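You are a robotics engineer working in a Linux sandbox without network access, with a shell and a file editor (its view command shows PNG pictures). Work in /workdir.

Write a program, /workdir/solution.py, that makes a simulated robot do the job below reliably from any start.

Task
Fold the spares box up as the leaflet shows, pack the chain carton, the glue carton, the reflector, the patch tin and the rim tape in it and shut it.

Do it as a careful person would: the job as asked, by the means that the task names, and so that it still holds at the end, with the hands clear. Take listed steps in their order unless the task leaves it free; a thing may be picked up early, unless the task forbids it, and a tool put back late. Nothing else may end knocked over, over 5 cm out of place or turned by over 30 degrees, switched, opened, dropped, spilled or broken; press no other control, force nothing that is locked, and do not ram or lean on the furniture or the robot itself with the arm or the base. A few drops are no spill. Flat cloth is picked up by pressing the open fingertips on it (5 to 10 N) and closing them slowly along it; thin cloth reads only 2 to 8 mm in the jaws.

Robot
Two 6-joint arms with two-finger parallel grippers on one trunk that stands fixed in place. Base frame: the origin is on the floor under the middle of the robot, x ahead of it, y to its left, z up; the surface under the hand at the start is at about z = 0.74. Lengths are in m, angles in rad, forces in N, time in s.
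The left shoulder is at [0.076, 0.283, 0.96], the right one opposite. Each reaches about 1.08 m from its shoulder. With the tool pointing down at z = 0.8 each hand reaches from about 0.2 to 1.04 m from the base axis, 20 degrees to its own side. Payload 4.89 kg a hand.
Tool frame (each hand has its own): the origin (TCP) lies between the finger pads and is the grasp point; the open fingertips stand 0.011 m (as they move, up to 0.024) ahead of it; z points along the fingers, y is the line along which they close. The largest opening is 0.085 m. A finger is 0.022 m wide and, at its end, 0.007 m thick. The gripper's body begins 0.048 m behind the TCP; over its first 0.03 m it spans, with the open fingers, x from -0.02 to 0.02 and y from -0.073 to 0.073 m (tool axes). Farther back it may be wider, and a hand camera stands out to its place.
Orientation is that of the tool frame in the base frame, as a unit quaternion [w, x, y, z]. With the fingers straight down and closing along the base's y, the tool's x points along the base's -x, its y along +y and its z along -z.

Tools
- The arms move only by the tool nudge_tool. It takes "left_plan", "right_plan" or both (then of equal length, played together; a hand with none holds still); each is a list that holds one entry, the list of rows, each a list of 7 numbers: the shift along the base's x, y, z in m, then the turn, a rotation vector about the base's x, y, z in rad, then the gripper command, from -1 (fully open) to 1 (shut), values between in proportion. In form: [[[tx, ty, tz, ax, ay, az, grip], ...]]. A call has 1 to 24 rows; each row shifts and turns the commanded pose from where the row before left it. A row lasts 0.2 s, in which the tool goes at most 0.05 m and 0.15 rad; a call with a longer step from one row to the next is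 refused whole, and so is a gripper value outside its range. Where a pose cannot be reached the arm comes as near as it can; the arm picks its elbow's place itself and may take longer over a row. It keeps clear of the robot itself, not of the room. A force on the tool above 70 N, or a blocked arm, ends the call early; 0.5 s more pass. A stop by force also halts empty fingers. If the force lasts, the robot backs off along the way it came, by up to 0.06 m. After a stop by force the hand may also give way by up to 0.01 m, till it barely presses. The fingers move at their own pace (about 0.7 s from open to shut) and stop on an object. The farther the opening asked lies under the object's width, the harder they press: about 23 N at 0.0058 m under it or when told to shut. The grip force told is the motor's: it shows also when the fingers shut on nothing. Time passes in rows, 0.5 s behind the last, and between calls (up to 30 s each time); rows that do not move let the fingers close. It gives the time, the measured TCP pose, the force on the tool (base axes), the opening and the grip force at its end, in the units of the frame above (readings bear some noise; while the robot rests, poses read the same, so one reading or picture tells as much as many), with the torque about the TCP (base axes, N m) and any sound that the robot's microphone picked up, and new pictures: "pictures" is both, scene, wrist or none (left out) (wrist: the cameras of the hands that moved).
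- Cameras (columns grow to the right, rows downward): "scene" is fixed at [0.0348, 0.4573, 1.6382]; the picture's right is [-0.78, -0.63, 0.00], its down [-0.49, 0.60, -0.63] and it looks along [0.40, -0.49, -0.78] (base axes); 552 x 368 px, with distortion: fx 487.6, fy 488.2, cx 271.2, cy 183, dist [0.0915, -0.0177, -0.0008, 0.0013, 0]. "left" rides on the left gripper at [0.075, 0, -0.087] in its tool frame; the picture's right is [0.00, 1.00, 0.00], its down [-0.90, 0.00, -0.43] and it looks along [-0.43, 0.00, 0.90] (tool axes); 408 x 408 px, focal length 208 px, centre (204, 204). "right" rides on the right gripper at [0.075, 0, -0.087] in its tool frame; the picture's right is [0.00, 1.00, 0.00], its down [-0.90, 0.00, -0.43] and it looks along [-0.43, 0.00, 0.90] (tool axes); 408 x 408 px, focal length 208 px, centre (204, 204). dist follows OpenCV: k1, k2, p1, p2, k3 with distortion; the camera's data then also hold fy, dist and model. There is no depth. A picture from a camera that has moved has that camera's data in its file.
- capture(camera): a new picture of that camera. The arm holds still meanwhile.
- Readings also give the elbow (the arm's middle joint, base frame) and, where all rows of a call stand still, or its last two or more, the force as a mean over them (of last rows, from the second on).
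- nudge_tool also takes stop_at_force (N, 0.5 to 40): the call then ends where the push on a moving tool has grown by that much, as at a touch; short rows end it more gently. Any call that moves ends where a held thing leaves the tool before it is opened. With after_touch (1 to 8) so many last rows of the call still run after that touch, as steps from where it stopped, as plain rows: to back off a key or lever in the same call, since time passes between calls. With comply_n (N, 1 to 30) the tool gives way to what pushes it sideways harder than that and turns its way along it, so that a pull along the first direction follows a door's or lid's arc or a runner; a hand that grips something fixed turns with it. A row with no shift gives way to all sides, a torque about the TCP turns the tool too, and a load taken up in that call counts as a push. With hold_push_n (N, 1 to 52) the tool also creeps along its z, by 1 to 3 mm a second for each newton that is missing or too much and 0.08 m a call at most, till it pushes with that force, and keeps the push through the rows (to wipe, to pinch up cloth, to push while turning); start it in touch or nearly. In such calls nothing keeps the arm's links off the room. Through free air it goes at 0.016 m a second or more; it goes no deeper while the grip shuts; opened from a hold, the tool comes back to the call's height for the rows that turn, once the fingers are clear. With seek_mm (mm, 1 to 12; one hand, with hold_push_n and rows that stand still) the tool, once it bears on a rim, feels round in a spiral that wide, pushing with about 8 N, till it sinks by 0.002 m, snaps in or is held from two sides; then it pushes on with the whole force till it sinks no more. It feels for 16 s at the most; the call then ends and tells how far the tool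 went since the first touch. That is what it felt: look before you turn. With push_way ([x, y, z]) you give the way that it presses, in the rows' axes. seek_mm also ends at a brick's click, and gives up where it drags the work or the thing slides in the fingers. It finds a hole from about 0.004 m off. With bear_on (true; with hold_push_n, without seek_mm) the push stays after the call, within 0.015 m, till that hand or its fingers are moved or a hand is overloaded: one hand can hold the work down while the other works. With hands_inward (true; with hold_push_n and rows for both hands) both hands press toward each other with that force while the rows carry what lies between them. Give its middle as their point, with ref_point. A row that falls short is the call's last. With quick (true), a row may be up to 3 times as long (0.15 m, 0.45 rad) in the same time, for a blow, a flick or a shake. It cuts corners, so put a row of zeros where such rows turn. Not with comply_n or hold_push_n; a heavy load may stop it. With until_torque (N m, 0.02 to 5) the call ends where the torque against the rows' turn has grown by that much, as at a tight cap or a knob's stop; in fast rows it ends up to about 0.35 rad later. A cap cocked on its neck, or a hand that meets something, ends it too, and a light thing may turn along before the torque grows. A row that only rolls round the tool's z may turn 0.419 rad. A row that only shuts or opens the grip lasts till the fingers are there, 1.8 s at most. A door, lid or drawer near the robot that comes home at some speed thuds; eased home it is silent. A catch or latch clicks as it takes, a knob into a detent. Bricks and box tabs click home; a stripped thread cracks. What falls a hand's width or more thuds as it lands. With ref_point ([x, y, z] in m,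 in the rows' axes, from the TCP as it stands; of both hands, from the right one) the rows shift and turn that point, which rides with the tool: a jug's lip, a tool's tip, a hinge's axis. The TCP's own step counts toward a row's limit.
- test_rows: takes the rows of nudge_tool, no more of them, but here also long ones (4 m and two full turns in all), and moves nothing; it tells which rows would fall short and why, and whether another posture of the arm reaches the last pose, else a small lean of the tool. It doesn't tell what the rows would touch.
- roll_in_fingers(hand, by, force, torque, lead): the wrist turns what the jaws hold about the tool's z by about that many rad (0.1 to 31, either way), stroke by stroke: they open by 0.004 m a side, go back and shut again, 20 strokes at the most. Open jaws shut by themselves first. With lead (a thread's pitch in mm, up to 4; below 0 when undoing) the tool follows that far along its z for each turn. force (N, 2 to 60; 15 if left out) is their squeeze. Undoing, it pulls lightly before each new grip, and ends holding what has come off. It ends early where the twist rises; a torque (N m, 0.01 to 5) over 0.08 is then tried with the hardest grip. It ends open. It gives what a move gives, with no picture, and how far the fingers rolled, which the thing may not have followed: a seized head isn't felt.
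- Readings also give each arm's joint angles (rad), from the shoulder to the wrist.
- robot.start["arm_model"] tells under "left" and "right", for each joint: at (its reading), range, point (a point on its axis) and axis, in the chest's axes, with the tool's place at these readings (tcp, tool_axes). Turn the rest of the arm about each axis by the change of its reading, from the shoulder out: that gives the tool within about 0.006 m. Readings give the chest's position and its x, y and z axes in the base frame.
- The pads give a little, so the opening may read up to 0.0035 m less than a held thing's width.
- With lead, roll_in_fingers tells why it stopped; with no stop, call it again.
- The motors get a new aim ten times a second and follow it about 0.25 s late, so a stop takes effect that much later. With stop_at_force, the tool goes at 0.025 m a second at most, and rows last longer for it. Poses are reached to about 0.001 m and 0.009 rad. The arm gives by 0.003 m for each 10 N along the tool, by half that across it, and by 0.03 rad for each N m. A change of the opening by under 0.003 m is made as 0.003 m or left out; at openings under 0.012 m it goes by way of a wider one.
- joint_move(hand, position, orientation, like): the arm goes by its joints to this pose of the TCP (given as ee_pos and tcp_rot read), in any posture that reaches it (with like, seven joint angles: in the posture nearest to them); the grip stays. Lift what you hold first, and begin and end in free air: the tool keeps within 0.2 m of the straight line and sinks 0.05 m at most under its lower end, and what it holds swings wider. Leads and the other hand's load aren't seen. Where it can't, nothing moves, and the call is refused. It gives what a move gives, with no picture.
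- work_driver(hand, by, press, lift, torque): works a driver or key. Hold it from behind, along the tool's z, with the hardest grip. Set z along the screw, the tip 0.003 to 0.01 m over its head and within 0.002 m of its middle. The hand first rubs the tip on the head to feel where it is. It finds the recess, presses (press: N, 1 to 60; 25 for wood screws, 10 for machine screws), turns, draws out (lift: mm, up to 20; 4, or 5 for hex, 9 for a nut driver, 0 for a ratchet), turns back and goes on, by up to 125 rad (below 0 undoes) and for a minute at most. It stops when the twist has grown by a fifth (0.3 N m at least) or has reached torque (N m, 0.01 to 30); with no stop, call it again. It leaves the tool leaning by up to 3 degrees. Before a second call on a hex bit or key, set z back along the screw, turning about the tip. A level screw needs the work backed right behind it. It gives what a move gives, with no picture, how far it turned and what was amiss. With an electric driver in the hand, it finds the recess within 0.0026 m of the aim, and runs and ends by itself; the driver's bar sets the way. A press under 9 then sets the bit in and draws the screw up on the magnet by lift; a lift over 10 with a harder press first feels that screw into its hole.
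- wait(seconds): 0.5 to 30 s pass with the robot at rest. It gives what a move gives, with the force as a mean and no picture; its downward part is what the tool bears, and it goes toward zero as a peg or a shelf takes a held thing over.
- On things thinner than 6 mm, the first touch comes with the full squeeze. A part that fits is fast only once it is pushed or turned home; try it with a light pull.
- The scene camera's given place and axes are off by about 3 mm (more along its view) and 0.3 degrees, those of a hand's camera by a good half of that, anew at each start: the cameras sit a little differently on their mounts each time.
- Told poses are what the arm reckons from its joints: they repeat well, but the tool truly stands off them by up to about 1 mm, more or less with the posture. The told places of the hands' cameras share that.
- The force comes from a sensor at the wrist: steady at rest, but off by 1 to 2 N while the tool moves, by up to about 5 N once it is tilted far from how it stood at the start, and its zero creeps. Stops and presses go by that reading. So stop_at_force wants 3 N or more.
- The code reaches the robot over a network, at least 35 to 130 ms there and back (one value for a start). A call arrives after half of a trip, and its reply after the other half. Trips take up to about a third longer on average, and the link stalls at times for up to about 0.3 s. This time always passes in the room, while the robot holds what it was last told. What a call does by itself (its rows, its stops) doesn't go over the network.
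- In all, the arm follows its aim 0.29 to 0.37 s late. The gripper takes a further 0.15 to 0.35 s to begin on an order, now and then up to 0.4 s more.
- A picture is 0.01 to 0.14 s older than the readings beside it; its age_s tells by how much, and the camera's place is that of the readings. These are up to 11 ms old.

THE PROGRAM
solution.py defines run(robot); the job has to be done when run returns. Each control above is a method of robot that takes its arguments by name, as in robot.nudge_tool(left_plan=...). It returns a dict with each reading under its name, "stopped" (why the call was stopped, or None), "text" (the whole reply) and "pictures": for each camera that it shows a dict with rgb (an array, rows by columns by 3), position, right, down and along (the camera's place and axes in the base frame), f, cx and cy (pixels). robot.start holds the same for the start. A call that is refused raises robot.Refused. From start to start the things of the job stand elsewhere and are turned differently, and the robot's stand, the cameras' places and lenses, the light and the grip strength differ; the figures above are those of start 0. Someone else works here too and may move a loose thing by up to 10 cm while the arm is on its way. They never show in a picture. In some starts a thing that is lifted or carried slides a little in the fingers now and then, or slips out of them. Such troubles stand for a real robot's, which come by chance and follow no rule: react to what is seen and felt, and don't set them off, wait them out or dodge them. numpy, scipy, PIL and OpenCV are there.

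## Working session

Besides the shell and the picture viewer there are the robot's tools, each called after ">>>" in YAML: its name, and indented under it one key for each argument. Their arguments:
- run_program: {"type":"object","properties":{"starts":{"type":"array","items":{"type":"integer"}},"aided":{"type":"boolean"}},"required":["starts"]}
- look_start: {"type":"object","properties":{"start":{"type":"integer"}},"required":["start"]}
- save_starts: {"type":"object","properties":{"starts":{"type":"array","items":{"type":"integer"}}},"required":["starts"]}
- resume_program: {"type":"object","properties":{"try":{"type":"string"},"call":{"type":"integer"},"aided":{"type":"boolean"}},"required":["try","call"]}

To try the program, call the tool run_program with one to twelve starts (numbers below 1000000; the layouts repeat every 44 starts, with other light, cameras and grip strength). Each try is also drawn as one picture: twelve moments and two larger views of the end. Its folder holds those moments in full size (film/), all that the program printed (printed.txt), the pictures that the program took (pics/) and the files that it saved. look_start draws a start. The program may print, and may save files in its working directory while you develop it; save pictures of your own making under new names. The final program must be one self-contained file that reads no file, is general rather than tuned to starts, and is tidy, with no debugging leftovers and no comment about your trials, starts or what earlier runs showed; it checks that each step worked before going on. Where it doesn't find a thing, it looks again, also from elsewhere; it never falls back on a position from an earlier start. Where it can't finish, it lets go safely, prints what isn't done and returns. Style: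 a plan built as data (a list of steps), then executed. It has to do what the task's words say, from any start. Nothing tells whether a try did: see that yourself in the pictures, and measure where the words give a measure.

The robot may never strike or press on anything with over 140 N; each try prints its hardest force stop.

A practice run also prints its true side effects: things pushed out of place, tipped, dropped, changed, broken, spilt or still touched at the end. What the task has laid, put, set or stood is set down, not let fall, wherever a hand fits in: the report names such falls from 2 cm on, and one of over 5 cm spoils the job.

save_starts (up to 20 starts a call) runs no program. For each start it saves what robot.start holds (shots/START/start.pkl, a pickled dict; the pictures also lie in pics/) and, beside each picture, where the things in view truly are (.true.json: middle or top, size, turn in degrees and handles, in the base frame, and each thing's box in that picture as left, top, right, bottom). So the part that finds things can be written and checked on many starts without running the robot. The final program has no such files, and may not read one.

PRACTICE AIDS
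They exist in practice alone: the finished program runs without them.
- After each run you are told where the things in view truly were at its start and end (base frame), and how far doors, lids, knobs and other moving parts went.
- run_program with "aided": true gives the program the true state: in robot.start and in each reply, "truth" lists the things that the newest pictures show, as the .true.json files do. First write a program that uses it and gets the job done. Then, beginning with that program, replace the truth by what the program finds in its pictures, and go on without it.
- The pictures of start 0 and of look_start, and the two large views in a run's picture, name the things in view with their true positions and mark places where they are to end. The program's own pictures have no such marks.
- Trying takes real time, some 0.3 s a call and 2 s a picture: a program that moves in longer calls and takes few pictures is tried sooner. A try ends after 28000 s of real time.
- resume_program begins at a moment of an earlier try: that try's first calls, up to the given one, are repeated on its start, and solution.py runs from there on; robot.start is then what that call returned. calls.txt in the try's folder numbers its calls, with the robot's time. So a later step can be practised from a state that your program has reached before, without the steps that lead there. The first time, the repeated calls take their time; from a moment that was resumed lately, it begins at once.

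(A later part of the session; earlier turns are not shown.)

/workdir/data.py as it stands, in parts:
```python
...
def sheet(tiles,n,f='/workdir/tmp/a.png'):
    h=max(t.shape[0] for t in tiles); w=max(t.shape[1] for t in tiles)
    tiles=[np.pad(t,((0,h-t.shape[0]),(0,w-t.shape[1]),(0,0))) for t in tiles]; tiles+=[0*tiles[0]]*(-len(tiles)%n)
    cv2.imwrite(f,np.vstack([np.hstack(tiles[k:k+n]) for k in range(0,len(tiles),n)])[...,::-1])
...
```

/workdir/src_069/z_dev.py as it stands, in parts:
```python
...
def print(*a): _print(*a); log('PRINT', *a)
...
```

>>> run_program:
  starts: [572,576,579,583,586,589,594,597,601,605,609,614]
  aided: false

```text
start 572: the program ran to its end; ended at 1421 s after 619 calls; force stops 0; side effects: none; picture: runs/069_start572/film.png
truly, at the start (base frame, m): spares box middle [0.391, -0.084, 0.741], turned -167.0 degrees; chain carton middle [0.583, 0.162, 0.76], turned -145.0 degrees; spares box inside top [0.391, -0.085, 0.743], turned -167.0 degrees; glue carton middle [0.543, 0.22, 0.759], turned -152.0 degrees; reflector middle [0.548, 0.298, 0.758], turned -143.0 degrees; patch tin middle [0.464, 0.267, 0.758], turned -138.0 degrees; rim tape middle [0.496, 0.358, 0.757], turned -148.0 degrees; box leaflet middle [0.679, -0.172, 0.873], turned -84.0 degrees; spares box left side middle [0.516, -0.056, 0.741], turned to 0.0 degrees (shut 90.0, open 0.0); spares box left front ear middle [0.49, 0.059, 0.741], turned to -0.0 degrees (shut 90.0, open 0.0); spares box left back ear middle [0.542, -0.17, 0.741], turned to 0.0 degrees (shut 90.0, open 0.0); spares box front wall middle [0.365, 0.032, 0.741], turned to -0.0 degrees (shut 90.0, open 0.0); spares box wall top middle [0.359, 0.061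, 0.741], turned to -0.0 degrees (shut 90.0, open 0.0); spares box inner wall middle [0.352, 0.09, 0.741], turned to -0.0 degrees (shut 90.0, open 0.0); spares board middle [0.524, 0.257, 0.744], turned -148.0 degrees; spares box back wall middle [0.417, -0.199, 0.741], turned to -0.0 degrees (shut 90.0, open 0.0)
truly, at the end (base frame, m): spares box middle [0.369, 0.012, 0.741], turned -162.0 degrees; chain carton middle [0.321, 0.026, 0.754], turned 108.0 degrees; spares box inside top [0.369, 0.01, 0.743], turned -162.0 degrees; glue carton middle [0.413, 0.017, 0.753], turned -161.0 degrees; reflector middle [0.395, 0.066, 0.752], turned 108.0 degrees; patch tin middle [0.349, -0.051, 0.752], turned 127.0 degrees; rim tape middle [0.421, -0.026, 0.751], turned 110.0 degrees; spares board middle [0.524, 0.257, 0.744], turned -148.0 degrees; spares box wall top middle [0.342, 0.096, 0.795], turned to 85.3 degrees (shut 90.0, open 0.0)
truly, parts that move: spares box left side turns from 90 (shut) to 0 (open) degrees: 0 at the start, 0 to 156.5 on the way, 90 at the end; spares box left front ear turns from 90 (shut) to 0 (open) degrees: -0 at the start, -64.3 to 163.5 on the way, 89.6 at the end; spares box left back ear turns from 90 (shut) to 0 (open) degrees: 0 at the start, -64.2 to 162.7 on the way, 89.5 at the end; spares box front wall turns from 90 (shut) to 0 (open) degrees: -0 at the start, -0.1 to 90.5 on the way, 89.5 at the end; spares box wall top turns from 90 (shut) to 0 (open) degrees: -0 at the start, -0.1 to 86.3 on the way, 85.3 at the end; spares box inner wall turns from 90 (shut) to 0 (open) degrees: -0 at the start, -0 to 128.7 on the way, 93.9 at the end; spares box back wall turns from 90 (shut) to 0 (open) degrees: -0 at the start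, -0.1 to 88.8 on the way, 87.7 at the end; spares box lid flap turns from 90 (shut) to 0 (open) degrees: 0 at the start, -0.1 to 122.6 on the way, 85.4 at the end
The box is folded, packed and shut.

start 576: the program ran to its end; ended at 1327 s after 580 calls; force stops 0; side effects: none; picture: runs/069_start576/film.png
truly, at the start (base frame, m): spares box middle [0.466, -0.292, 0.741], turned -165.0 degrees; chain carton middle [0.472, 0.116, 0.76], turned 96.0 degrees; spares box inside top [0.466, -0.294, 0.743], turned -165.0 degrees; glue carton middle [0.542, 0.124, 0.759], turned 89.0 degrees; reflector middle [0.608, 0.082, 0.758], turned 98.0 degrees; patch tin middle [0.621, 0.17, 0.758], turned 103.0 degrees; rim tape middle [0.685, 0.098, 0.757], turned 93.0 degrees; spares box left front ear middle [0.558, -0.145, 0.741], turned to -0.0 degrees (shut 90.0, open 0.0); spares box left side middle [0.589, -0.258, 0.741], turned to 0.0 degrees (shut 90.0, open 0.0); spares box front wall middle [0.434, -0.178, 0.741], turned to -0.0 degrees (shut 90.0, open 0.0); spares box wall top middle [0.427, -0.149, 0.741], turned to -0.0 degrees (shut 90.0, open 0.0); spares box inner wall middle [0.419, -0.121, 0.741], turned to -0.0 degrees (shut 90.0, open 0.0); box leaflet middle [0.766, -0.275, 0.873], turned -86.0 degrees; spares board middle [0.584, 0.122, 0.744], turned 93.0 degrees; spares box left back ear middle [0.621, -0.372, 0.741], turned to 0.0 degrees (shut 90.0, open 0.0); spares box back wall middle [0.497, -0.406, 0.741], turned to -0.0 degrees (shut 90.0, open 0.0)
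truly, at the end (base frame, m): spares box middle [0.487, -0.206, 0.741], turned 174.0 degrees; chain carton middle [0.449, -0.176, 0.754], turned 84.0 degrees; spares box inside top [0.487, -0.207, 0.743], turned 174.0 degrees; glue carton middle [0.528, -0.219, 0.753], turned -5.0 degrees; reflector middle [0.533, -0.168, 0.752], turned 84.0 degrees; rim tape middle [0.521, -0.262, 0.751], turned 90.0 degrees; spares box right back ear middle [0.406, -0.286, 0.768], turned to 89.5 degrees (shut 90.0, open 0.0)
truly, parts that move: spares box left front ear turns from 90 (shut) to 0 (open) degrees: -0 at the start, -65.9 to 163.1 on the way, 89.6 at the end; spares box left side turns from 90 (shut) to 0 (open) degrees: 0 at the start, 0 to 157 on the way, 89.7 at the end; spares box front wall turns from 90 (shut) to 0 (open) degrees: -0 at the start, -0.1 to 90.8 on the way, 89.5 at the end; spares box wall top turns from 90 (shut) to 0 (open) degrees: -0 at the start, -0.3 to 85.1 on the way, 84 at the end; spares box inner wall turns from 90 (shut) to 0 (open) degrees: -0 at the start, -0 to 126.1 on the way, 95.1 at the end; spares box left back ear turns from 90 (shut) to 0 (open) degrees: 0 at the start, -65.8 to 162.7 on the way, 89.8 at the end; spares box back wall turns from 90 (shut) to 0 (open) degrees: -0 at the start, -0.1 to 89 on the way, 87.8 at the end; spares box right front ear turns from 90 (shut) to 0 (open) degrees: -0 at the start, -67.5 to 162.3 on the way, 89.6 at the end
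The box is folded, packed and shut.

start 579: the program ran to its end; ended at 1275 s after 561 calls; force stops 0; side effects: none; picture: runs/069_start579/film.png
truly, at the start (base frame, m): spares box middle [0.358, -0.118, 0.741], turned -172.0 degrees; chain carton middle [0.368, 0.393, 0.76], turned 16.0 degrees; spares box inside top [0.358, -0.12, 0.743], turned -172.0 degrees; glue carton middle [0.388, 0.326, 0.759], turned 9.0 degrees; reflector middle [0.358, 0.253, 0.758], turned 18.0 degrees; patch tin middle [0.447, 0.256, 0.758], turned 23.0 degrees; rim tape middle [0.388, 0.18, 0.757], turned 13.0 degrees; box leaflet middle [0.703, -0.148, 0.873], turned -83.0 degrees; spares board middle [0.394, 0.284, 0.744], turned 13.0 degrees; spares box left side middle [0.485, -0.1, 0.741], turned to 0.0 degrees (shut 90.0, open 0.0); spares box left front ear middle [0.468, 0.016, 0.741], turned to -0.0 degrees (shut 90.0, open 0.0); spares box left back ear middle [0.501, -0.216, 0.741], turned to 0.0 degrees (shut 90.0, open 0.0); spares box front wall middle [0.341, -0.001, 0.741], turned to -0.0 degrees (shut 90.0, open 0.0); spares box wall top middle [0.337, 0.028, 0.741], turned to -0.0 degrees (shut 90.0, open 0.0); spares box back wall middle [0.375, -0.235, 0.741], turned to -0.0 degrees (shut 90.0, open 0.0); spares box inner wall middle [0.333, 0.057, 0.741], turned to -0.0 degrees (shut 90.0, open 0.0)
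truly, at the end (base frame, m): spares box middle [0.448, -0.109, 0.741], turned -162.0 degrees; chain carton middle [0.403, -0.097, 0.754], turned 107.0 degrees; spares box inside top [0.448, -0.111, 0.743], turned -162.0 degrees; glue carton middle [0.491, -0.105, 0.753], turned 18.0 degrees; reflector middle [0.476, -0.057, 0.752], turned -72.0 degrees; patch tin middle [0.429, -0.173, 0.752], turned -54.0 degrees; rim tape middle [0.501, -0.147, 0.751], turned -69.0 degrees; spares board middle [0.394, 0.284, 0.744], turned 13.0 degrees
truly, parts that move: spares box left side turns from 90 (shut) to 0 (open) degrees: 0 at the start, 0 to 156.5 on the way, 89.7 at the end; spares box left front ear turns from 90 (shut) to 0 (open) degrees: -0 at the start, -64.2 to 164.1 on the way, 89.6 at the end; spares box left back ear turns from 90 (shut) to 0 (open) degrees: 0 at the start, -64.2 to 163 on the way, 89.6 at the end; spares box front wall turns from 90 (shut) to 0 (open) degrees: -0 at the start, -0.1 to 90.6 on the way, 89.5 at the end; spares box wall top turns from 90 (shut) to 0 (open) degrees: -0 at the start, -0 to 88.2 on the way, 87.1 at the end; spares box back wall turns from 90 (shut) to 0 (open) degrees: -0 at the start, -0.1 to 89.2 on the way, 87.8 at the end; spares box inner wall turns from 90 (shut) to 0 (open) degrees: -0 at the start, -0 to 126.3 on the way, 92.1 at the end; spares box lid flap turns from 90 (shut) to 0 (open) degrees: 0 at the start, 0 to 122.9 on the way, 85.4 at the end
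The box is folded, packed and shut.

start 583: the program ran to its end; ended at 1423 s after 600 calls; force stops 0; side effects: none; picture: runs/069_start583/film.png
truly, at the start (base frame, m): spares box middle [0.36, -0.083, 0.741], turned -163.0 degrees; chain carton middle [0.494, 0.4, 0.76], turned -7.0 degrees; spares box inside top [0.361, -0.085, 0.743], turned -163.0 degrees; glue carton middle [0.486, 0.33, 0.759], turned -14.0 degrees; reflector middle [0.43, 0.275, 0.758], turned -5.0 degrees; patch tin middle [0.513, 0.243, 0.758], turned 0.0 degrees; rim tape middle [0.429, 0.196, 0.757], turned -10.0 degrees; box leaflet middle [0.674, -0.116, 0.873], turned -88.0 degrees; spares box left side middle [0.483, -0.047, 0.741], turned to 0.0 degrees (shut 90.0, open 0.0); spares box left front ear middle [0.449, 0.066, 0.741], turned to -0.0 degrees (shut 90.0, open 0.0); spares box left back ear middle [0.516, -0.16, 0.741], turned to 0.0 degrees (shut 90.0, open 0.0); spares box front wall middle [0.326, 0.03, 0.741], turned to -0.0 degrees (shut 90.0, open 0.0); spares box wall top middle [0.318, 0.059, 0.741], turned to -0.0 degrees (shut 90.0, open 0.0); spares box inner wall middle [0.309, 0.087, 0.741], turned to -0.0 degrees (shut 90.0, open 0.0); spares box back wall middle [0.394, -0.197, 0.741], turned to -0.0 degrees (shut 90.0, open 0.0); spares box left lid wing middle [0.54, -0.275, 0.741], turned to 0.0 degrees (shut 90.0, open 0.0)
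truly, at the end (base frame, m): spares box middle [0.403, -0.236, 0.741], turned -161.0 degrees; chain carton middle [0.357, -0.223, 0.754], turned -71.0 degrees; spares board middle [0.475, 0.289, 0.744], turned -10.0 degrees; spares box right back ear middle [0.363, -0.343, 0.768], turned to 89.5 degrees (shut 90.0, open 0.0); spares box back wall middle [0.432, -0.324, 0.768], turned to 87.7 degrees (shut 90.0, open 0.0); spares box right lid wing middle [0.312, -0.271, 0.77], turned to 89.9 degrees (shut 90.0, open 0.0); spares box right side middle [0.307, -0.269, 0.768], turned to 90.5 degrees (shut 90.0, open 0.0)
truly, parts that move: spares box left side turns from 90 (shut) to 0 (open) degrees: 0 at the start, 0 to 156.8 on the way, 90.4 at the end; spares box left front ear turns from 90 (shut) to 0 (open) degrees: -0 at the start, -65.1 to 164 on the way, 89.6 at the end; spares box left back ear turns from 90 (shut) to 0 (open) degrees: 0 at the start, -65 to 163.8 on the way, 89.5 at the end; spares box front wall turns from 90 (shut) to 0 (open) degrees: -0 at the start, -0.1 to 90.6 on the way, 89.5 at the end; spares box wall top turns from 90 (shut) to 0 (open) degrees: -0 at the start, -0.3 to 86.3 on the way, 84 at the end; spares box inner wall turns from 90 (shut) to 0 (open) degrees: -0 at the start, -0 to 134.4 on the way, 95.2 at the end; spares box back wall turns from 90 (shut) to 0 (open) degrees: -0 at the start, -0.1 to 89 on the way, 87.7 at the end; spares box left lid wing turns from 90 (shut) to 0 (open) degrees: 0 at the start, 0 to 156.4 on the way, 90.3 at the end
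The box is folded, packed and shut.

start 586: the program ran to its end; ended at 1433 s after 624 calls; force stops 0; side effects: none; picture: runs/069_start586/film.png
truly, at the start (base frame, m): spares box middle [0.453, -0.174, 0.741], turned -176.0 degrees; chain carton middle [0.315, 0.117, 0.76], turned 114.0 degrees; spares box inside top [0.453, -0.176, 0.743], turned -176.0 degrees; glue carton middle [0.379, 0.146, 0.759], turned 107.0 degrees; reflector middle [0.455, 0.125, 0.758], turned 116.0 degrees; patch tin middle [0.442, 0.213, 0.758], turned 121.0 degrees; rim tape middle [0.524, 0.164, 0.757], turned 111.0 degrees; box leaflet middle [0.722, -0.183, 0.873], turned -83.0 degrees; spares box left side middle [0.581, -0.165, 0.741], turned to 0.0 degrees (shut 90.0, open 0.0); spares box left front ear middle [0.572, -0.048, 0.741], turned to -0.0 degrees (shut 90.0, open 0.0); spares box front wall middle [0.444, -0.056, 0.741], turned to -0.0 degrees (shut 90.0, open 0.0); spares board middle [0.42, 0.157, 0.744], turned 111.0 degrees; spares box left back ear middle [0.589, -0.282, 0.741], turned to 0.0 degrees (shut 90.0, open 0.0); spares box wall top middle [0.442, -0.027, 0.741], turned to -0.0 degrees (shut 90.0, open 0.0); spares box back wall middle [0.462, -0.292, 0.741], turned to -0.0 degrees (shut 90.0, open 0.0); spares box inner wall middle [0.44, 0.003, 0.741], turned to -0.0 degrees (shut 90.0, open 0.0)
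truly, at the end (base frame, m): spares box middle [0.437, -0.33, 0.741], turned -168.0 degrees; spares box inside top [0.438, -0.332, 0.743], turned -168.0 degrees; spares box right back ear middle [0.386, -0.432, 0.768], turned to 89.7 degrees (shut 90.0, open 0.0); spares box back wall middle [0.457, -0.421, 0.768], turned to 87.8 degrees (shut 90.0, open 0.0); spares box right lid wing middle [0.344, -0.355, 0.77], turned to 89.7 degrees (shut 90.0, open 0.0); spares box right side middle [0.338, -0.352, 0.768], turned to 89.7 degrees (shut 90.0, open 0.0); spares box lid middle [0.439, -0.337, 0.791], turned to 94.4 degrees (shut 90.0, open 0.0); spares board middle [0.42, 0.157, 0.744], turned 111.0 degrees
truly, parts that move: spares box left side turns from 90 (shut) to 0 (open) degrees: 0 at the start, 0 to 157 on the way, 89.7 at the end; spares box left front ear turns from 90 (shut) to 0 (open) degrees: -0 at the start, -65.6 to 163.6 on the way, 89.6 at the end; spares box front wall turns from 90 (shut) to 0 (open) degrees: -0 at the start, -0.1 to 90.6 on the way, 89.5 at the end; spares box left back ear turns from 90 (shut) to 0 (open) degrees: 0 at the start, -65.5 to 164.3 on the way, 89.5 at the end; spares box wall top turns from 90 (shut) to 0 (open) degrees: -0 at the start, -0.2 to 87.5 on the way, 85.4 at the end; spares box back wall turns from 90 (shut) to 0 (open) degrees: -0 at the start, -0.1 to 89.2 on the way, 87.8 at the end; spares box inner wall turns from 90 (shut) to 0 (open) degrees: -0 at the start, -0 to 126.4 on the way, 93.8 at the end; spares box lid flap turns from 90 (shut) to 0 (open) degrees: 0 at the start, 0 to 122.9 on the way, 85.4 at the end
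Trying again, as the chain carton slipped out of the fingers.
The box is folded, packed and shut.

start 589: the program ran to its end; ended at 1260 s after 532 calls; force stops 0; side effects: none; picture: runs/069_start589/film.png
truly, at the start (base frame, m): spares box middle [0.51, -0.267, 0.741], turned -171.0 degrees; chain carton middle [0.503, 0.258, 0.76], turned 44.0 degrees; spares box inside top [0.51, -0.269, 0.743], turned -171.0 degrees; glue carton middle [0.551, 0.208, 0.759], turned 37.0 degrees; reflector middle [0.558, 0.129, 0.758], turned 46.0 degrees; patch tin middle [0.636, 0.172, 0.758], turned 51.0 degrees; rim tape middle [0.618, 0.078, 0.757], turned 41.0 degrees; spares board middle [0.576, 0.173, 0.744], turned 41.0 degrees; spares box left side middle [0.637, -0.248, 0.741], turned to 0.0 degrees (shut 90.0, open 0.0); spares box left front ear middle [0.618, -0.132, 0.741], turned to -0.0 degrees (shut 90.0, open 0.0); box leaflet middle [0.851, -0.236, 0.873], turned -86.0 degrees; spares box left back ear middle [0.654, -0.364, 0.741], turned to 0.0 degrees (shut 90.0, open 0.0); spares box front wall middle [0.492, -0.15, 0.741], turned to -0.0 degrees (shut 90.0, open 0.0); spares box wall top middle [0.487, -0.121, 0.741], turned to -0.0 degrees (shut 90.0, open 0.0); spares box inner wall middle [0.483, -0.092, 0.741], turned to -0.0 degrees (shut 90.0, open 0.0); spares box back wall middle [0.528, -0.384, 0.741], turned to -0.0 degrees (shut 90.0, open 0.0)
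truly, at the end (base frame, m): spares box middle [0.511, -0.268, 0.741], turned -169.0 degrees; spares box inside top [0.511, -0.27, 0.743], turned -169.0 degrees; rim tape middle [0.558, -0.312, 0.751], turned -108.0 degrees; spares box right back ear middle [0.456, -0.368, 0.768], turned to 90.0 degrees (shut 90.0, open 0.0); spares box back wall middle [0.528, -0.359, 0.768], turned to 87.8 degrees (shut 90.0, open 0.0); spares box right lid wing middle [0.416, -0.291, 0.771], turned to 89.7 degrees (shut 90.0, open 0.0); spares box right side middle [0.411, -0.287, 0.768], turned to 89.6 degrees (shut 90.0, open 0.0)
truly, parts that move: spares box left side turns from 90 (shut) to 0 (open) degrees: 0 at the start, 0 to 154 on the way, 89.6 at the end; spares box left front ear turns from 90 (shut) to 0 (open) degrees: -0 at the start, -55.9 to 162.5 on the way, 89.6 at the end; spares box left back ear turns from 90 (shut) to 0 (open) degrees: 0 at the start, -55.9 to 165.2 on the way, 90 at the end; spares box front wall turns from 90 (shut) to 0 (open) degrees: -0 at the start, -0.1 to 90.6 on the way, 89.5 at the end; spares box wall top turns from 90 (shut) to 0 (open) degrees: -0 at the start, -0.1 to 86.8 on the way, 86 at the end; spares box inner wall turns from 90 (shut) to 0 (open) degrees: -0 at the start, -0 to 125 on the way, 93.3 at the end; spares box back wall turns from 90 (shut) to 0 (open) degrees: -0 at the start, -0.1 to 88.8 on the way, 87.8 at the end; spares box right lid wing turns from 90 (shut) to 0 (open) degrees: 0 at the start, 0 to 157.2 on the way, 89.7 at the end
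The box is folded, packed and shut.

start 594: the program ran to its end; ended at 1396 s after 597 calls; force stops 0; side effects: none; picture: runs/069_start594/film.png
truly, at the start (base frame, m): spares box middle [0.419, -0.101, 0.741], turned 162.0 degrees; chain carton middle [0.347, 0.223, 0.76], turned 153.0 degrees; spares box inside top [0.418, -0.103, 0.743], turned 162.0 degrees; glue carton middle [0.379, 0.285, 0.759], turned 146.0 degrees; reflector middle [0.45, 0.318, 0.758], turned 155.0 degrees; patch tin middle [0.383, 0.377, 0.758], turned 160.0 degrees; rim tape middle [0.478, 0.392, 0.757], turned 150.0 degrees; box leaflet middle [0.702, -0.012, 0.873], turned -97.0 degrees; spares box left front ear middle [0.577, -0.03, 0.741], turned to -0.0 degrees (shut 90.0, open 0.0); spares box left side middle [0.54, -0.142, 0.741], turned to 0.0 degrees (shut 90.0, open 0.0); spares box front wall middle [0.456, 0.011, 0.741], turned to -0.0 degrees (shut 90.0, open 0.0); spares box wall top middle [0.465, 0.039, 0.741], turned to -0.0 degrees (shut 90.0, open 0.0); spares box inner wall middle [0.475, 0.067, 0.741], turned to -0.0 degrees (shut 90.0, open 0.0); spares box left back ear middle [0.503, -0.253, 0.741], turned to 0.0 degrees (shut 90.0, open 0.0); spares board middle [0.403, 0.32, 0.744], turned 150.0 degrees; spares box back wall middle [0.382, -0.213, 0.741], turned to -0.0 degrees (shut 90.0, open 0.0)
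truly, at the end (base frame, m): spares box middle [0.444, -0.006, 0.741], turned 172.0 degrees; chain carton middle [0.409, 0.026, 0.754], turned 81.0 degrees; spares box inside top [0.444, -0.008, 0.743], turned 172.0 degrees; glue carton middle [0.485, -0.022, 0.753], turned -9.0 degrees; reflector middle [0.493, 0.029, 0.752], turned 82.0 degrees; patch tin middle [0.399, -0.053, 0.752], turned 90.0 degrees; rim tape middle [0.475, -0.065, 0.751], turned 81.0 degrees; spares board middle [0.403, 0.32, 0.744], turned 150.0 degrees
truly, parts that move: spares box left front ear turns from 90 (shut) to 0 (open) degrees: -0 at the start, -64.9 to 164.1 on the way, 89.6 at the end; spares box left side turns from 90 (shut) to 0 (open) degrees: 0 at the start, 0 to 156.7 on the way, 89.7 at the end; spares box front wall turns from 90 (shut) to 0 (open) degrees: -0 at the start, -0.1 to 90.6 on the way, 89.5 at the end; spares box wall top turns from 90 (shut) to 0 (open) degrees: -0 at the start, -0.1 to 86.6 on the way, 85.9 at the end; spares box inner wall turns from 90 (shut) to 0 (open) degrees: -0 at the start, -0 to 121.5 on the way, 93.4 at the end; spares box left back ear turns from 90 (shut) to 0 (open) degrees: 0 at the start, -64.8 to 164.8 on the way, 89.7 at the end; spares box back wall turns from 90 (shut) to 0 (open) degrees: -0 at the start, -0.2 to 89.1 on the way, 87.8 at the end; spares box lid flap turns from 90 (shut) to 0 (open) degrees: 0 at the start, -0.2 to 121.8 on the way, 85.4 at the end
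The box is folded, packed and shut.

start 597: the program ran to its end; ended at 1386 s after 611 calls; force stops 0; side effects: none; picture: runs/069_start597/film.png
truly, at the start (base frame, m): spares box middle [0.412, -0.235, 0.741], turned 168.0 degrees; chain carton middle [0.547, 0.326, 0.76], turned 22.0 degrees; spares box inside top [0.411, -0.236, 0.743], turned 168.0 degrees; glue carton middle [0.574, 0.262, 0.759], turned 15.0 degrees; reflector middle [0.551, 0.186, 0.758], turned 24.0 degrees; patch tin middle [0.639, 0.198, 0.758], turned 29.0 degrees; rim tape middle [0.588, 0.116, 0.757], turned 19.0 degrees; box leaflet middle [0.749, -0.185, 0.873], turned -84.0 degrees; spares box left front ear middle [0.562, -0.147, 0.741], turned to -0.0 degrees (shut 90.0, open 0.0); spares box left side middle [0.537, -0.262, 0.741], turned to 0.0 degrees (shut 90.0, open 0.0); spares board middle [0.584, 0.221, 0.744], turned 19.0 degrees; spares box wall top middle [0.443, -0.09, 0.741], turned to -0.0 degrees (shut 90.0, open 0.0); spares box front wall middle [0.437, -0.119, 0.741], turned to -0.0 degrees (shut 90.0, open 0.0); spares box inner wall middle [0.45, -0.061, 0.741], turned to -0.0 degrees (shut 90.0, open 0.0); spares box left back ear middle [0.512, -0.377, 0.741], turned to 0.0 degrees (shut 90.0, open 0.0); spares box right front ear middle [0.312, -0.092, 0.741], turned to -0.0 degrees (shut 90.0, open 0.0)
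truly, at the end (base frame, m): spares box middle [0.478, -0.145, 0.741], turned -167.0 degrees; chain carton middle [0.434, -0.13, 0.754], turned 103.0 degrees; spares box inside top [0.479, -0.147, 0.743], turned -167.0 degrees
truly, parts that move: spares box left front ear turns from 90 (shut) to 0 (open) degrees: -0 at the start, -61.5 to 164.3 on the way, 89.6 at the end; spares box left side turns from 90 (shut) to 0 (open) degrees: 0 at the start, 0 to 155.7 on the way, 90 at the end; spares box wall top turns from 90 (shut) to 0 (open) degrees: -0 at the start, -0.1 to 86.3 on the way, 85.4 at the end; spares box front wall turns from 90 (shut) to 0 (open) degrees: -0 at the start, -0.3 to 90.6 on the way, 89.5 at the end; spares box inner wall turns from 90 (shut) to 0 (open) degrees: -0 at the start, -0 to 127.5 on the way, 93.8 at the end; spares box left back ear turns from 90 (shut) to 0 (open) degrees: 0 at the start, -61.4 to 164.8 on the way, 89.5 at the end; spares box right front ear turns from 90 (shut) to 0 (open) degrees: -0 at the start, -68.3 to 163.3 on the way, 89.6 at the end; spares box back wall turns from 90 (shut) to 0 (open) degrees: -0 at the start, -0.1 to 89.2 on the way, 87.7 at the end
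Trying again, as the chain carton slipped out of the fingers.
The box is folded, packed and shut.

start 601: the program ran to its end; ended at 1397 s after 600 calls; force stops 0; side effects: none; picture: runs/069_start601/film.png
truly, at the start (base frame, m): spares box middle [0.402, -0.195, 0.741], turned 166.0 degrees; chain carton middle [0.399, 0.288, 0.76], turned 40.0 degrees; spares box inside top [0.402, -0.197, 0.743], turned 166.0 degrees; glue carton middle [0.444, 0.235, 0.759], turned 33.0 degrees; reflector middle [0.445, 0.156, 0.758], turned 42.0 degrees; patch tin middle [0.526, 0.193, 0.758], turned 47.0 degrees; rim tape middle [0.502, 0.1, 0.757], turned 37.0 degrees; box leaflet middle [0.714, -0.216, 0.873], turned -90.0 degrees; spares box left side middle [0.527, -0.225, 0.741], turned to 0.0 degrees (shut 90.0, open 0.0); spares box left front ear middle [0.554, -0.111, 0.741], turned to -0.0 degrees (shut 90.0, open 0.0); spares box left back ear middle [0.499, -0.339, 0.741], turned to 0.0 degrees (shut 90.0, open 0.0); spares box front wall middle [0.43, -0.08, 0.741], turned to -0.0 degrees (shut 90.0, open 0.0); spares box wall top middle [0.437, -0.051, 0.741], turned to -0.0 degrees (shut 90.0, open 0.0); spares box inner wall middle [0.444, -0.022, 0.741], turned to -0.0 degrees (shut 90.0, open 0.0); spares box back wall middle [0.375, -0.31, 0.741], turned to -0.0 degrees (shut 90.0, open 0.0); spares board middle [0.466, 0.199, 0.744], turned 37.0 degrees
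truly, at the end (base frame, m): spares box middle [0.465, -0.341, 0.741], turned -161.0 degrees; spares box inside top [0.466, -0.342, 0.743], turned -161.0 degrees; spares box right back ear middle [0.426, -0.448, 0.768], turned to 89.7 degrees (shut 90.0, open 0.0); spares box right lid wing middle [0.375, -0.376, 0.77], turned to 89.6 degrees (shut 90.0, open 0.0); spares box right side middle [0.369, -0.374, 0.768], turned to 89.7 degrees (shut 90.0, open 0.0); spares box back wall middle [0.495, -0.429, 0.768], turned to 87.7 degrees (shut 90.0, open 0.0); spares box lid middle [0.468, -0.348, 0.791], turned to 94.4 degrees (shut 90.0, open 0.0); spares board middle [0.466, 0.199, 0.744], turned 37.0 degrees; spares box left back ear middle [0.562, -0.401, 0.768], turned to 89.5 degrees (shut 90.0, open 0.0); spares box right front ear middle [0.368, -0.281, 0.768], turned to 89.6 degrees (shut 90.0, open 0.0)
truly, parts that move: spares box left side turns from 90 (shut) to 0 (open) degrees: 0 at the start, 0 to 157.7 on the way, 89.9 at the end; spares box left front ear turns from 90 (shut) to 0 (open) degrees: -0 at the start, -68.1 to 163.1 on the way, 89.6 at the end; spares box left back ear turns from 90 (shut) to 0 (open) degrees: 0 at the start, -68 to 164.9 on the way, 89.5 at the end; spares box front wall turns from 90 (shut) to 0 (open) degrees: -0 at the start, -0.1 to 90.6 on the way, 89.5 at the end; spares box wall top turns from 90 (shut) to 0 (open) degrees: -0 at the start, -0.2 to 85.5 on the way, 84.1 at the end; spares box inner wall turns from 90 (shut) to 0 (open) degrees: -0 at the start, -0 to 126.8 on the way, 95.1 at the end; spares box back wall turns from 90 (shut) to 0 (open) degrees: -0 at the start, -0.1 to 88.5 on the way, 87.7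 at the end; spares box left lid wing turns from 90 (shut) to 0 (open) degrees: 0 at the start, 0 to 155.9 on the way, 90.1 at the end
The box is folded, packed and shut.

start 605: the program ran to its end; ended at 1439 s after 618 calls; force stops 0; side effects: none; picture: runs/069_start605/film.png
truly, at the start (base frame, m): spares box middle [0.446, -0.26, 0.741], turned 168.0 degrees; chain carton middle [0.541, 0.096, 0.76], turned 85.0 degrees; spares box inside top [0.446, -0.262, 0.743], turned 168.0 degrees; glue carton middle [0.611, 0.091, 0.759], turned 78.0 degrees; reflector middle [0.669, 0.037, 0.758], turned 87.0 degrees; patch tin middle [0.698, 0.12, 0.758], turned 92.0 degrees; rim tape middle [0.748, 0.038, 0.757], turned 82.0 degrees; box leaflet middle [0.785, -0.322, 0.873], turned -79.0 degrees; spares box left side middle [0.572, -0.286, 0.741], turned to 0.0 degrees (shut 90.0, open 0.0); spares box left back ear middle [0.548, -0.401, 0.741], turned to 0.0 degrees (shut 90.0, open 0.0); spares box left front ear middle [0.596, -0.171, 0.741], turned to -0.0 degrees (shut 90.0, open 0.0); spares box left lid wing middle [0.514, -0.514, 0.741], turned to 0.0 degrees (shut 90.0, open 0.0); spares board middle [0.652, 0.081, 0.744], turned 82.0 degrees; spares box back wall middle [0.422, -0.376, 0.741], turned to -0.0 degrees (shut 90.0, open 0.0); spares box front wall middle [0.471, -0.144, 0.741], turned to -0.0 degrees (shut 90.0, open 0.0); spares box lid middle [0.399, -0.486, 0.741], turned to 0.0 degrees (shut 90.0, open 0.0)
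truly, at the end (base frame, m): spares box middle [0.462, -0.267, 0.741], turned -172.0 degrees; chain carton middle [0.417, -0.249, 0.754], turned -82.0 degrees; glue carton middle [0.503, -0.271, 0.753], turned -172.0 degrees; reflector middle [0.498, -0.222, 0.752], turned -83.0 degrees; patch tin middle [0.431, -0.325, 0.752], turned -68.0 degrees; rim tape middle [0.507, -0.316, 0.751], turned -86.0 degrees; spares box right back ear middle [0.402, -0.364, 0.768], turned to 89.5 degrees (shut 90.0, open 0.0); spares box back wall middle [0.474, -0.358, 0.768], turned to 87.8 degrees (shut 90.0, open 0.0); spares box right lid wing middle [0.366, -0.284, 0.77], turned to 89.6 degrees (shut 90.0, open 0.0); spares box right side middle [0.361, -0.28, 0.768], turned to 89.6 degrees (shut 90.0, open 0.0); spares box lid middle [0.463, -0.274, 0.791], turned to 94.3 degrees (shut 90.0, open 0.0)
truly, parts that move: spares box left side turns from 90 (shut) to 0 (open) degrees: 0 at the start, 0 to 154.8 on the way, 89.7 at the end; spares box left back ear turns from 90 (shut) to 0 (open) degrees: 0 at the start, -58.3 to 163.9 on the way, 89.5 at the end; spares box left front ear turns from 90 (shut) to 0 (open) degrees: -0 at the start, -58.4 to 163.4 on the way, 89.6 at the end; spares box left lid wing turns from 90 (shut) to 0 (open) degrees: 0 at the start, 0 to 157.6 on the way, 91.2 at the end; spares box back wall turns from 90 (shut) to 0 (open) degrees: -0 at the start, -0.1 to 88.7 on the way, 87.8 at the end; spares box front wall turns from 90 (shut) to 0 (open) degrees: -0 at the start, -0.1 to 90.5 on the way, 89.5 at the end; spares box lid turns from 90 (shut) to 0 (open) degrees: 0 at the start, -0.1 to 94.3 on the way, 94.3 at the end; spares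 box wall top turns from 90 (shut) to 0 (open) degrees: -0 at the start, -0.4 to 85.8 on the way, 84.6 at the end
The box is folded, packed and shut.

start 609: the program ran to its end; ended at 1436 s after 626 calls; force stops 0; side effects: none; picture: runs/069_start609/film.png
truly, at the start (base frame, m): spares box middle [0.327, -0.226, 0.741], turned 177.0 degrees; chain carton middle [0.455, 0.065, 0.76], turned -170.0 degrees; spares box inside top [0.327, -0.228, 0.743], turned 177.0 degrees; glue carton middle [0.442, 0.134, 0.759], turned -177.0 degrees; reflector middle [0.48, 0.203, 0.758], turned -168.0 degrees; patch tin middle [0.392, 0.21, 0.758], turned -163.0 degrees; rim tape middle [0.459, 0.279, 0.757], turned -173.0 degrees; box leaflet middle [0.69, -0.111, 0.873], turned -91.0 degrees; spares board middle [0.441, 0.176, 0.744], turned -173.0 degrees; spares box left side middle [0.455, -0.234, 0.741], turned to 0.0 degrees (shut 90.0, open 0.0); spares box left back ear middle [0.448, -0.351, 0.741], turned to 0.0 degrees (shut 90.0, open 0.0); spares box left front ear middle [0.461, -0.116, 0.741], turned to -0.0 degrees (shut 90.0, open 0.0); spares box left lid wing middle [0.431, -0.467, 0.741], turned to 0.0 degrees (shut 90.0, open 0.0); inner tube box middle [0.69, 0.55, 0.692], turned -97.0 degrees; spares box back wall middle [0.32, -0.344, 0.741], turned to -0.0 degrees (shut 90.0, open 0.0); spares box front wall middle [0.333, -0.108, 0.741], turned to -0.0 degrees (shut 90.0, open 0.0)
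truly, at the end (base frame, m): spares box middle [0.461, -0.29, 0.741], turned -159.0 degrees; chain carton middle [0.414, -0.279, 0.754], turned 112.0 degrees; spares box inside top [0.462, -0.291, 0.743], turned -159.0 degrees; spares box right back ear middle [0.426, -0.399, 0.768], turned to 89.7 degrees (shut 90.0, open 0.0); spares box right lid wing middle [0.372, -0.329, 0.77], turned to 89.5 degrees (shut 90.0, open 0.0); spares box right side middle [0.367, -0.327, 0.768], turned to 89.7 degrees (shut 90.0, open 0.0); spares box back wall middle [0.495, -0.376, 0.768], turned to 87.8 degrees (shut 90.0, open 0.0); spares box lid middle [0.464, -0.296, 0.791], turned to 94.4 degrees (shut 90.0, open 0.0); spares board middle [0.441, 0.176, 0.744], turned -173.0 degrees
truly, parts that move: spares box left side turns from 90 (shut) to 0 (open) degrees: 0 at the start, 0 to 157.8 on the way, 89.7 at the end; spares box left back ear turns from 90 (shut) to 0 (open) degrees: 0 at the start, -68.2 to 165.6 on the way, 89.7 at the end; spares box left front ear turns from 90 (shut) to 0 (open) degrees: -0 at the start, -68.3 to 164.6 on the way, 89.6 at the end; spares box left lid wing turns from 90 (shut) to 0 (open) degrees: 0 at the start, 0 to 157.4 on the way, 90.8 at the end; spares box back wall turns from 90 (shut) to 0 (open) degrees: -0 at the start, -0.1 to 89.7 on the way, 87.8 at the end; spares box front wall turns from 90 (shut) to 0 (open) degrees: -0 at the start, -0.1 to 90.5 on the way, 89.5 at the end; spares box lid flap turns from 90 (shut) to 0 (open) degrees: 0 at the start, -0.5 to 120.8 on the way, 85.4 at the end; spares box lid turns from 90 (shut) to 0 (open) degrees: -0 at the start, -0.1 to 94.4 on the way, 94.4 at the end
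Trying again, as the patch tin is not between the fingers.
The box is folded, packed and shut.

start 614: the program ran to its end; ended at 1411 s after 616 calls; force stops 0; side effects: none; picture: runs/069_start614/film.png
truly, at the start (base frame, m): spares box middle [0.446, -0.182, 0.741], turned -169.0 degrees; chain carton middle [0.374, 0.107, 0.76], turned 125.0 degrees; spares box inside top [0.446, -0.183, 0.743], turned -169.0 degrees; glue carton middle [0.431, 0.148, 0.759], turned 118.0 degrees; reflector middle [0.51, 0.142, 0.758], turned 127.0 degrees; patch tin middle [0.479, 0.226, 0.758], turned 132.0 degrees; rim tape middle [0.57, 0.194, 0.757], turned 122.0 degrees; box leaflet middle [0.736, -0.274, 0.873], turned -81.0 degrees; spares box left back ear middle [0.594, -0.271, 0.741], turned to 0.0 degrees (shut 90.0, open 0.0); spares board middle [0.469, 0.166, 0.744], turned 122.0 degrees; spares box left side middle [0.571, -0.156, 0.741], turned to 0.0 degrees (shut 90.0, open 0.0); spares box left lid wing middle [0.608, -0.388, 0.741], turned to 0.0 degrees (shut 90.0, open 0.0); spares box back wall middle [0.469, -0.298, 0.741], turned to -0.0 degrees (shut 90.0, open 0.0); spares box left front ear middle [0.548, -0.041, 0.741], turned to -0.0 degrees (shut 90.0, open 0.0); spares box lid middle [0.491, -0.408, 0.741], turned to 0.0 degrees (shut 90.0, open 0.0); inner tube box middle [0.74, 0.5, 0.692], turned -97.0 degrees
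truly, at the end (base frame, m): spares box middle [0.439, -0.363, 0.741], turned -168.0 degrees; spares box inside top [0.439, -0.365, 0.743], turned -168.0 degrees; spares box right back ear middle [0.386, -0.464, 0.768], turned to 89.6 degrees (shut 90.0, open 0.0); spares box back wall middle [0.457, -0.454, 0.768], turned to 87.7 degrees (shut 90.0, open 0.0); spares box right lid wing middle [0.344, -0.387, 0.77], turned to 89.5 degrees (shut 90.0, open 0.0); spares box right side middle [0.339, -0.383, 0.768], turned to 89.7 degrees (shut 90.0, open 0.0); spares box lid middle [0.44, -0.37, 0.791], turned to 94.4 degrees (shut 90.0, open 0.0); spares box right front ear middle [0.35, -0.291, 0.768], turned to 89.6 degrees (shut 90.0, open 0.0); spares box wall top middle [0.421, -0.276, 0.795], turned to 87.2 degrees (shut 90.0, open 0.0); spares box lid flap middle [0.423, -0.285, 0.766], turned to 85.4 degrees (shut 90.0, open 0.0); spares box inner wall middle [0.422, -0.28, 0.769], turned to 92.0 degrees (shut 90.0, open 0.0)
truly, parts that move: spares box left back ear turns from 90 (shut) to 0 (open) degrees: 0 at the start, -57 to 165.2 on the way, 89.5 at the end; spares box left side turns from 90 (shut) to 0 (open) degrees: 0 at the start, 0 to 154.4 on the way, 89.7 at the end; spares box left lid wing turns from 90 (shut) to 0 (open) degrees: 0 at the start, 0 to 157.8 on the way, 91.2 at the end; spares box back wall turns from 90 (shut) to 0 (open) degrees: -0 at the start, -0.1 to 88.5 on the way, 87.7 at the end; spares box left front ear turns from 90 (shut) to 0 (open) degrees: -0 at the start, -57.1 to 163.8 on the way, 89.6 at the end; spares box lid turns from 90 (shut) to 0 (open) degrees: 0 at the start, -0.1 to 94.4 on the way, 94.4 at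 the end; spares box right lid wing turns from 90 (shut) to 0 (open) degrees: 0 at the start, 0 to 158.5 on the way, 89.5 at the end; spares box lid flap turns from 90 (shut) to 0 (open) degrees: 0 at the start, -0.3 to 124.5 on the way, 85.4 at the end
The box is folded, packed and shut.
```

```bash
cd /workdir
ls runs/069_start586 runs/069_start586/film; python3 - <<'P'
from PIL import Image
im=Image.open('/workdir/runs/069_start586/film.png'); print(im.size)
P
```

```text
runs/069_start586:
calls.txt
film
film.png
pics
printed.txt
solution.py

runs/069_start586/film:
00_0s.png
01_50s.png
02_103s.png
03_157s.png
04_224s.png
05_319s.png
06_498s.png
07_692s.png
08_862s.png
09_1007s.png
10_1245s.png
11_1433s.png
(1280, 1000)
```

View /workdir/runs/069_start586/film.png

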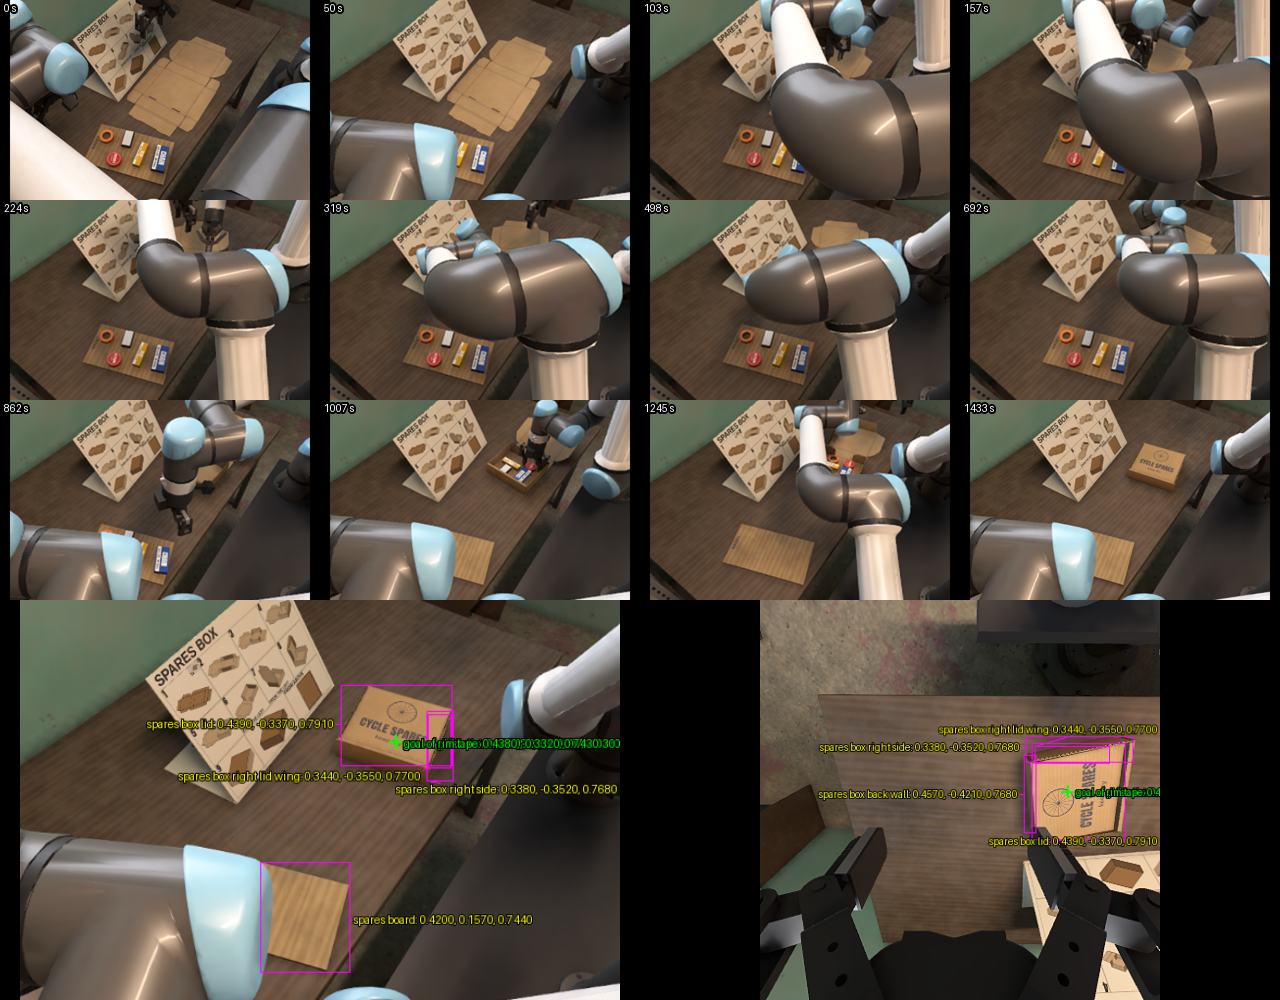

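```bash
cd /workdir; ls runs/069_start597/pics | tail -14; grep -n "capture" runs/069_start597/calls.txt | tail -16 | cut -c1-120
```

```text
590_right.json
590_right.png
596_right.json
596_right.png
618_right.json
618_right.png
625_right.json
625_right.png
641_right.json
641_right.png
647_right.json
647_right.png
669_right.json
669_right.png
420:420 951.9 s capture
431:431 974.3 s capture
440:440 990.9 s capture
455:455 1024.9 s capture
461:461 1036.0 s capture
484:484 1092.7 s capture
505:505 1139.2 s capture
513:513 1161.3 s capture
525:525 1182.6 s capture
533:533 1200.2 s capture
539:539 1211.3 s capture
560:560 1259.0 s capture
567:567 1276.7 s capture
583:583 1312.1 s capture
589:589 1321.9 s capture
610:610 1381.8 s capture
```

```bash
cd /workdir; cat > tmp/ends.py <<'P'
import sys, glob, numpy as np
from PIL import Image, ImageDraw
runs = sorted(glob.glob(f'/workdir/runs/{sys.argv[1]}_start*'))
W = 266; sheet = Image.new('RGB', (6 * W, 4 * W))
for i, run in enumerate(runs):
    pics = sorted(p for p in glob.glob(run + '/pics/*.png') if 'scene' not in p)
    def score(p):
        a = np.array(Image.open(p).convert('RGB')).astype(int)[:300]
        r, g, b = a[..., 0], a[..., 1], a[..., 2]
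        return min(((b > r + 25) & (b > g + 25)).sum(), ((r > 2 * g) & (r > 100)).sum())
    inside = max(pics[-9:-1], key=score)
    for k, p in enumerate((inside, pics[-1])):
        im = Image.open(p).convert('RGB').crop((44, 0, 364, 320)).resize((W, W)); ImageDraw.Draw(im).text((4, 4), run[-3:], fill='white')
        sheet.paste(im, (W * (2 * (i % 3) + k), W * (i // 3)))
sheet.save('/workdir/tmp/a.png')
P
python3 tmp/ends.py 069
```

```text
(no output)
```

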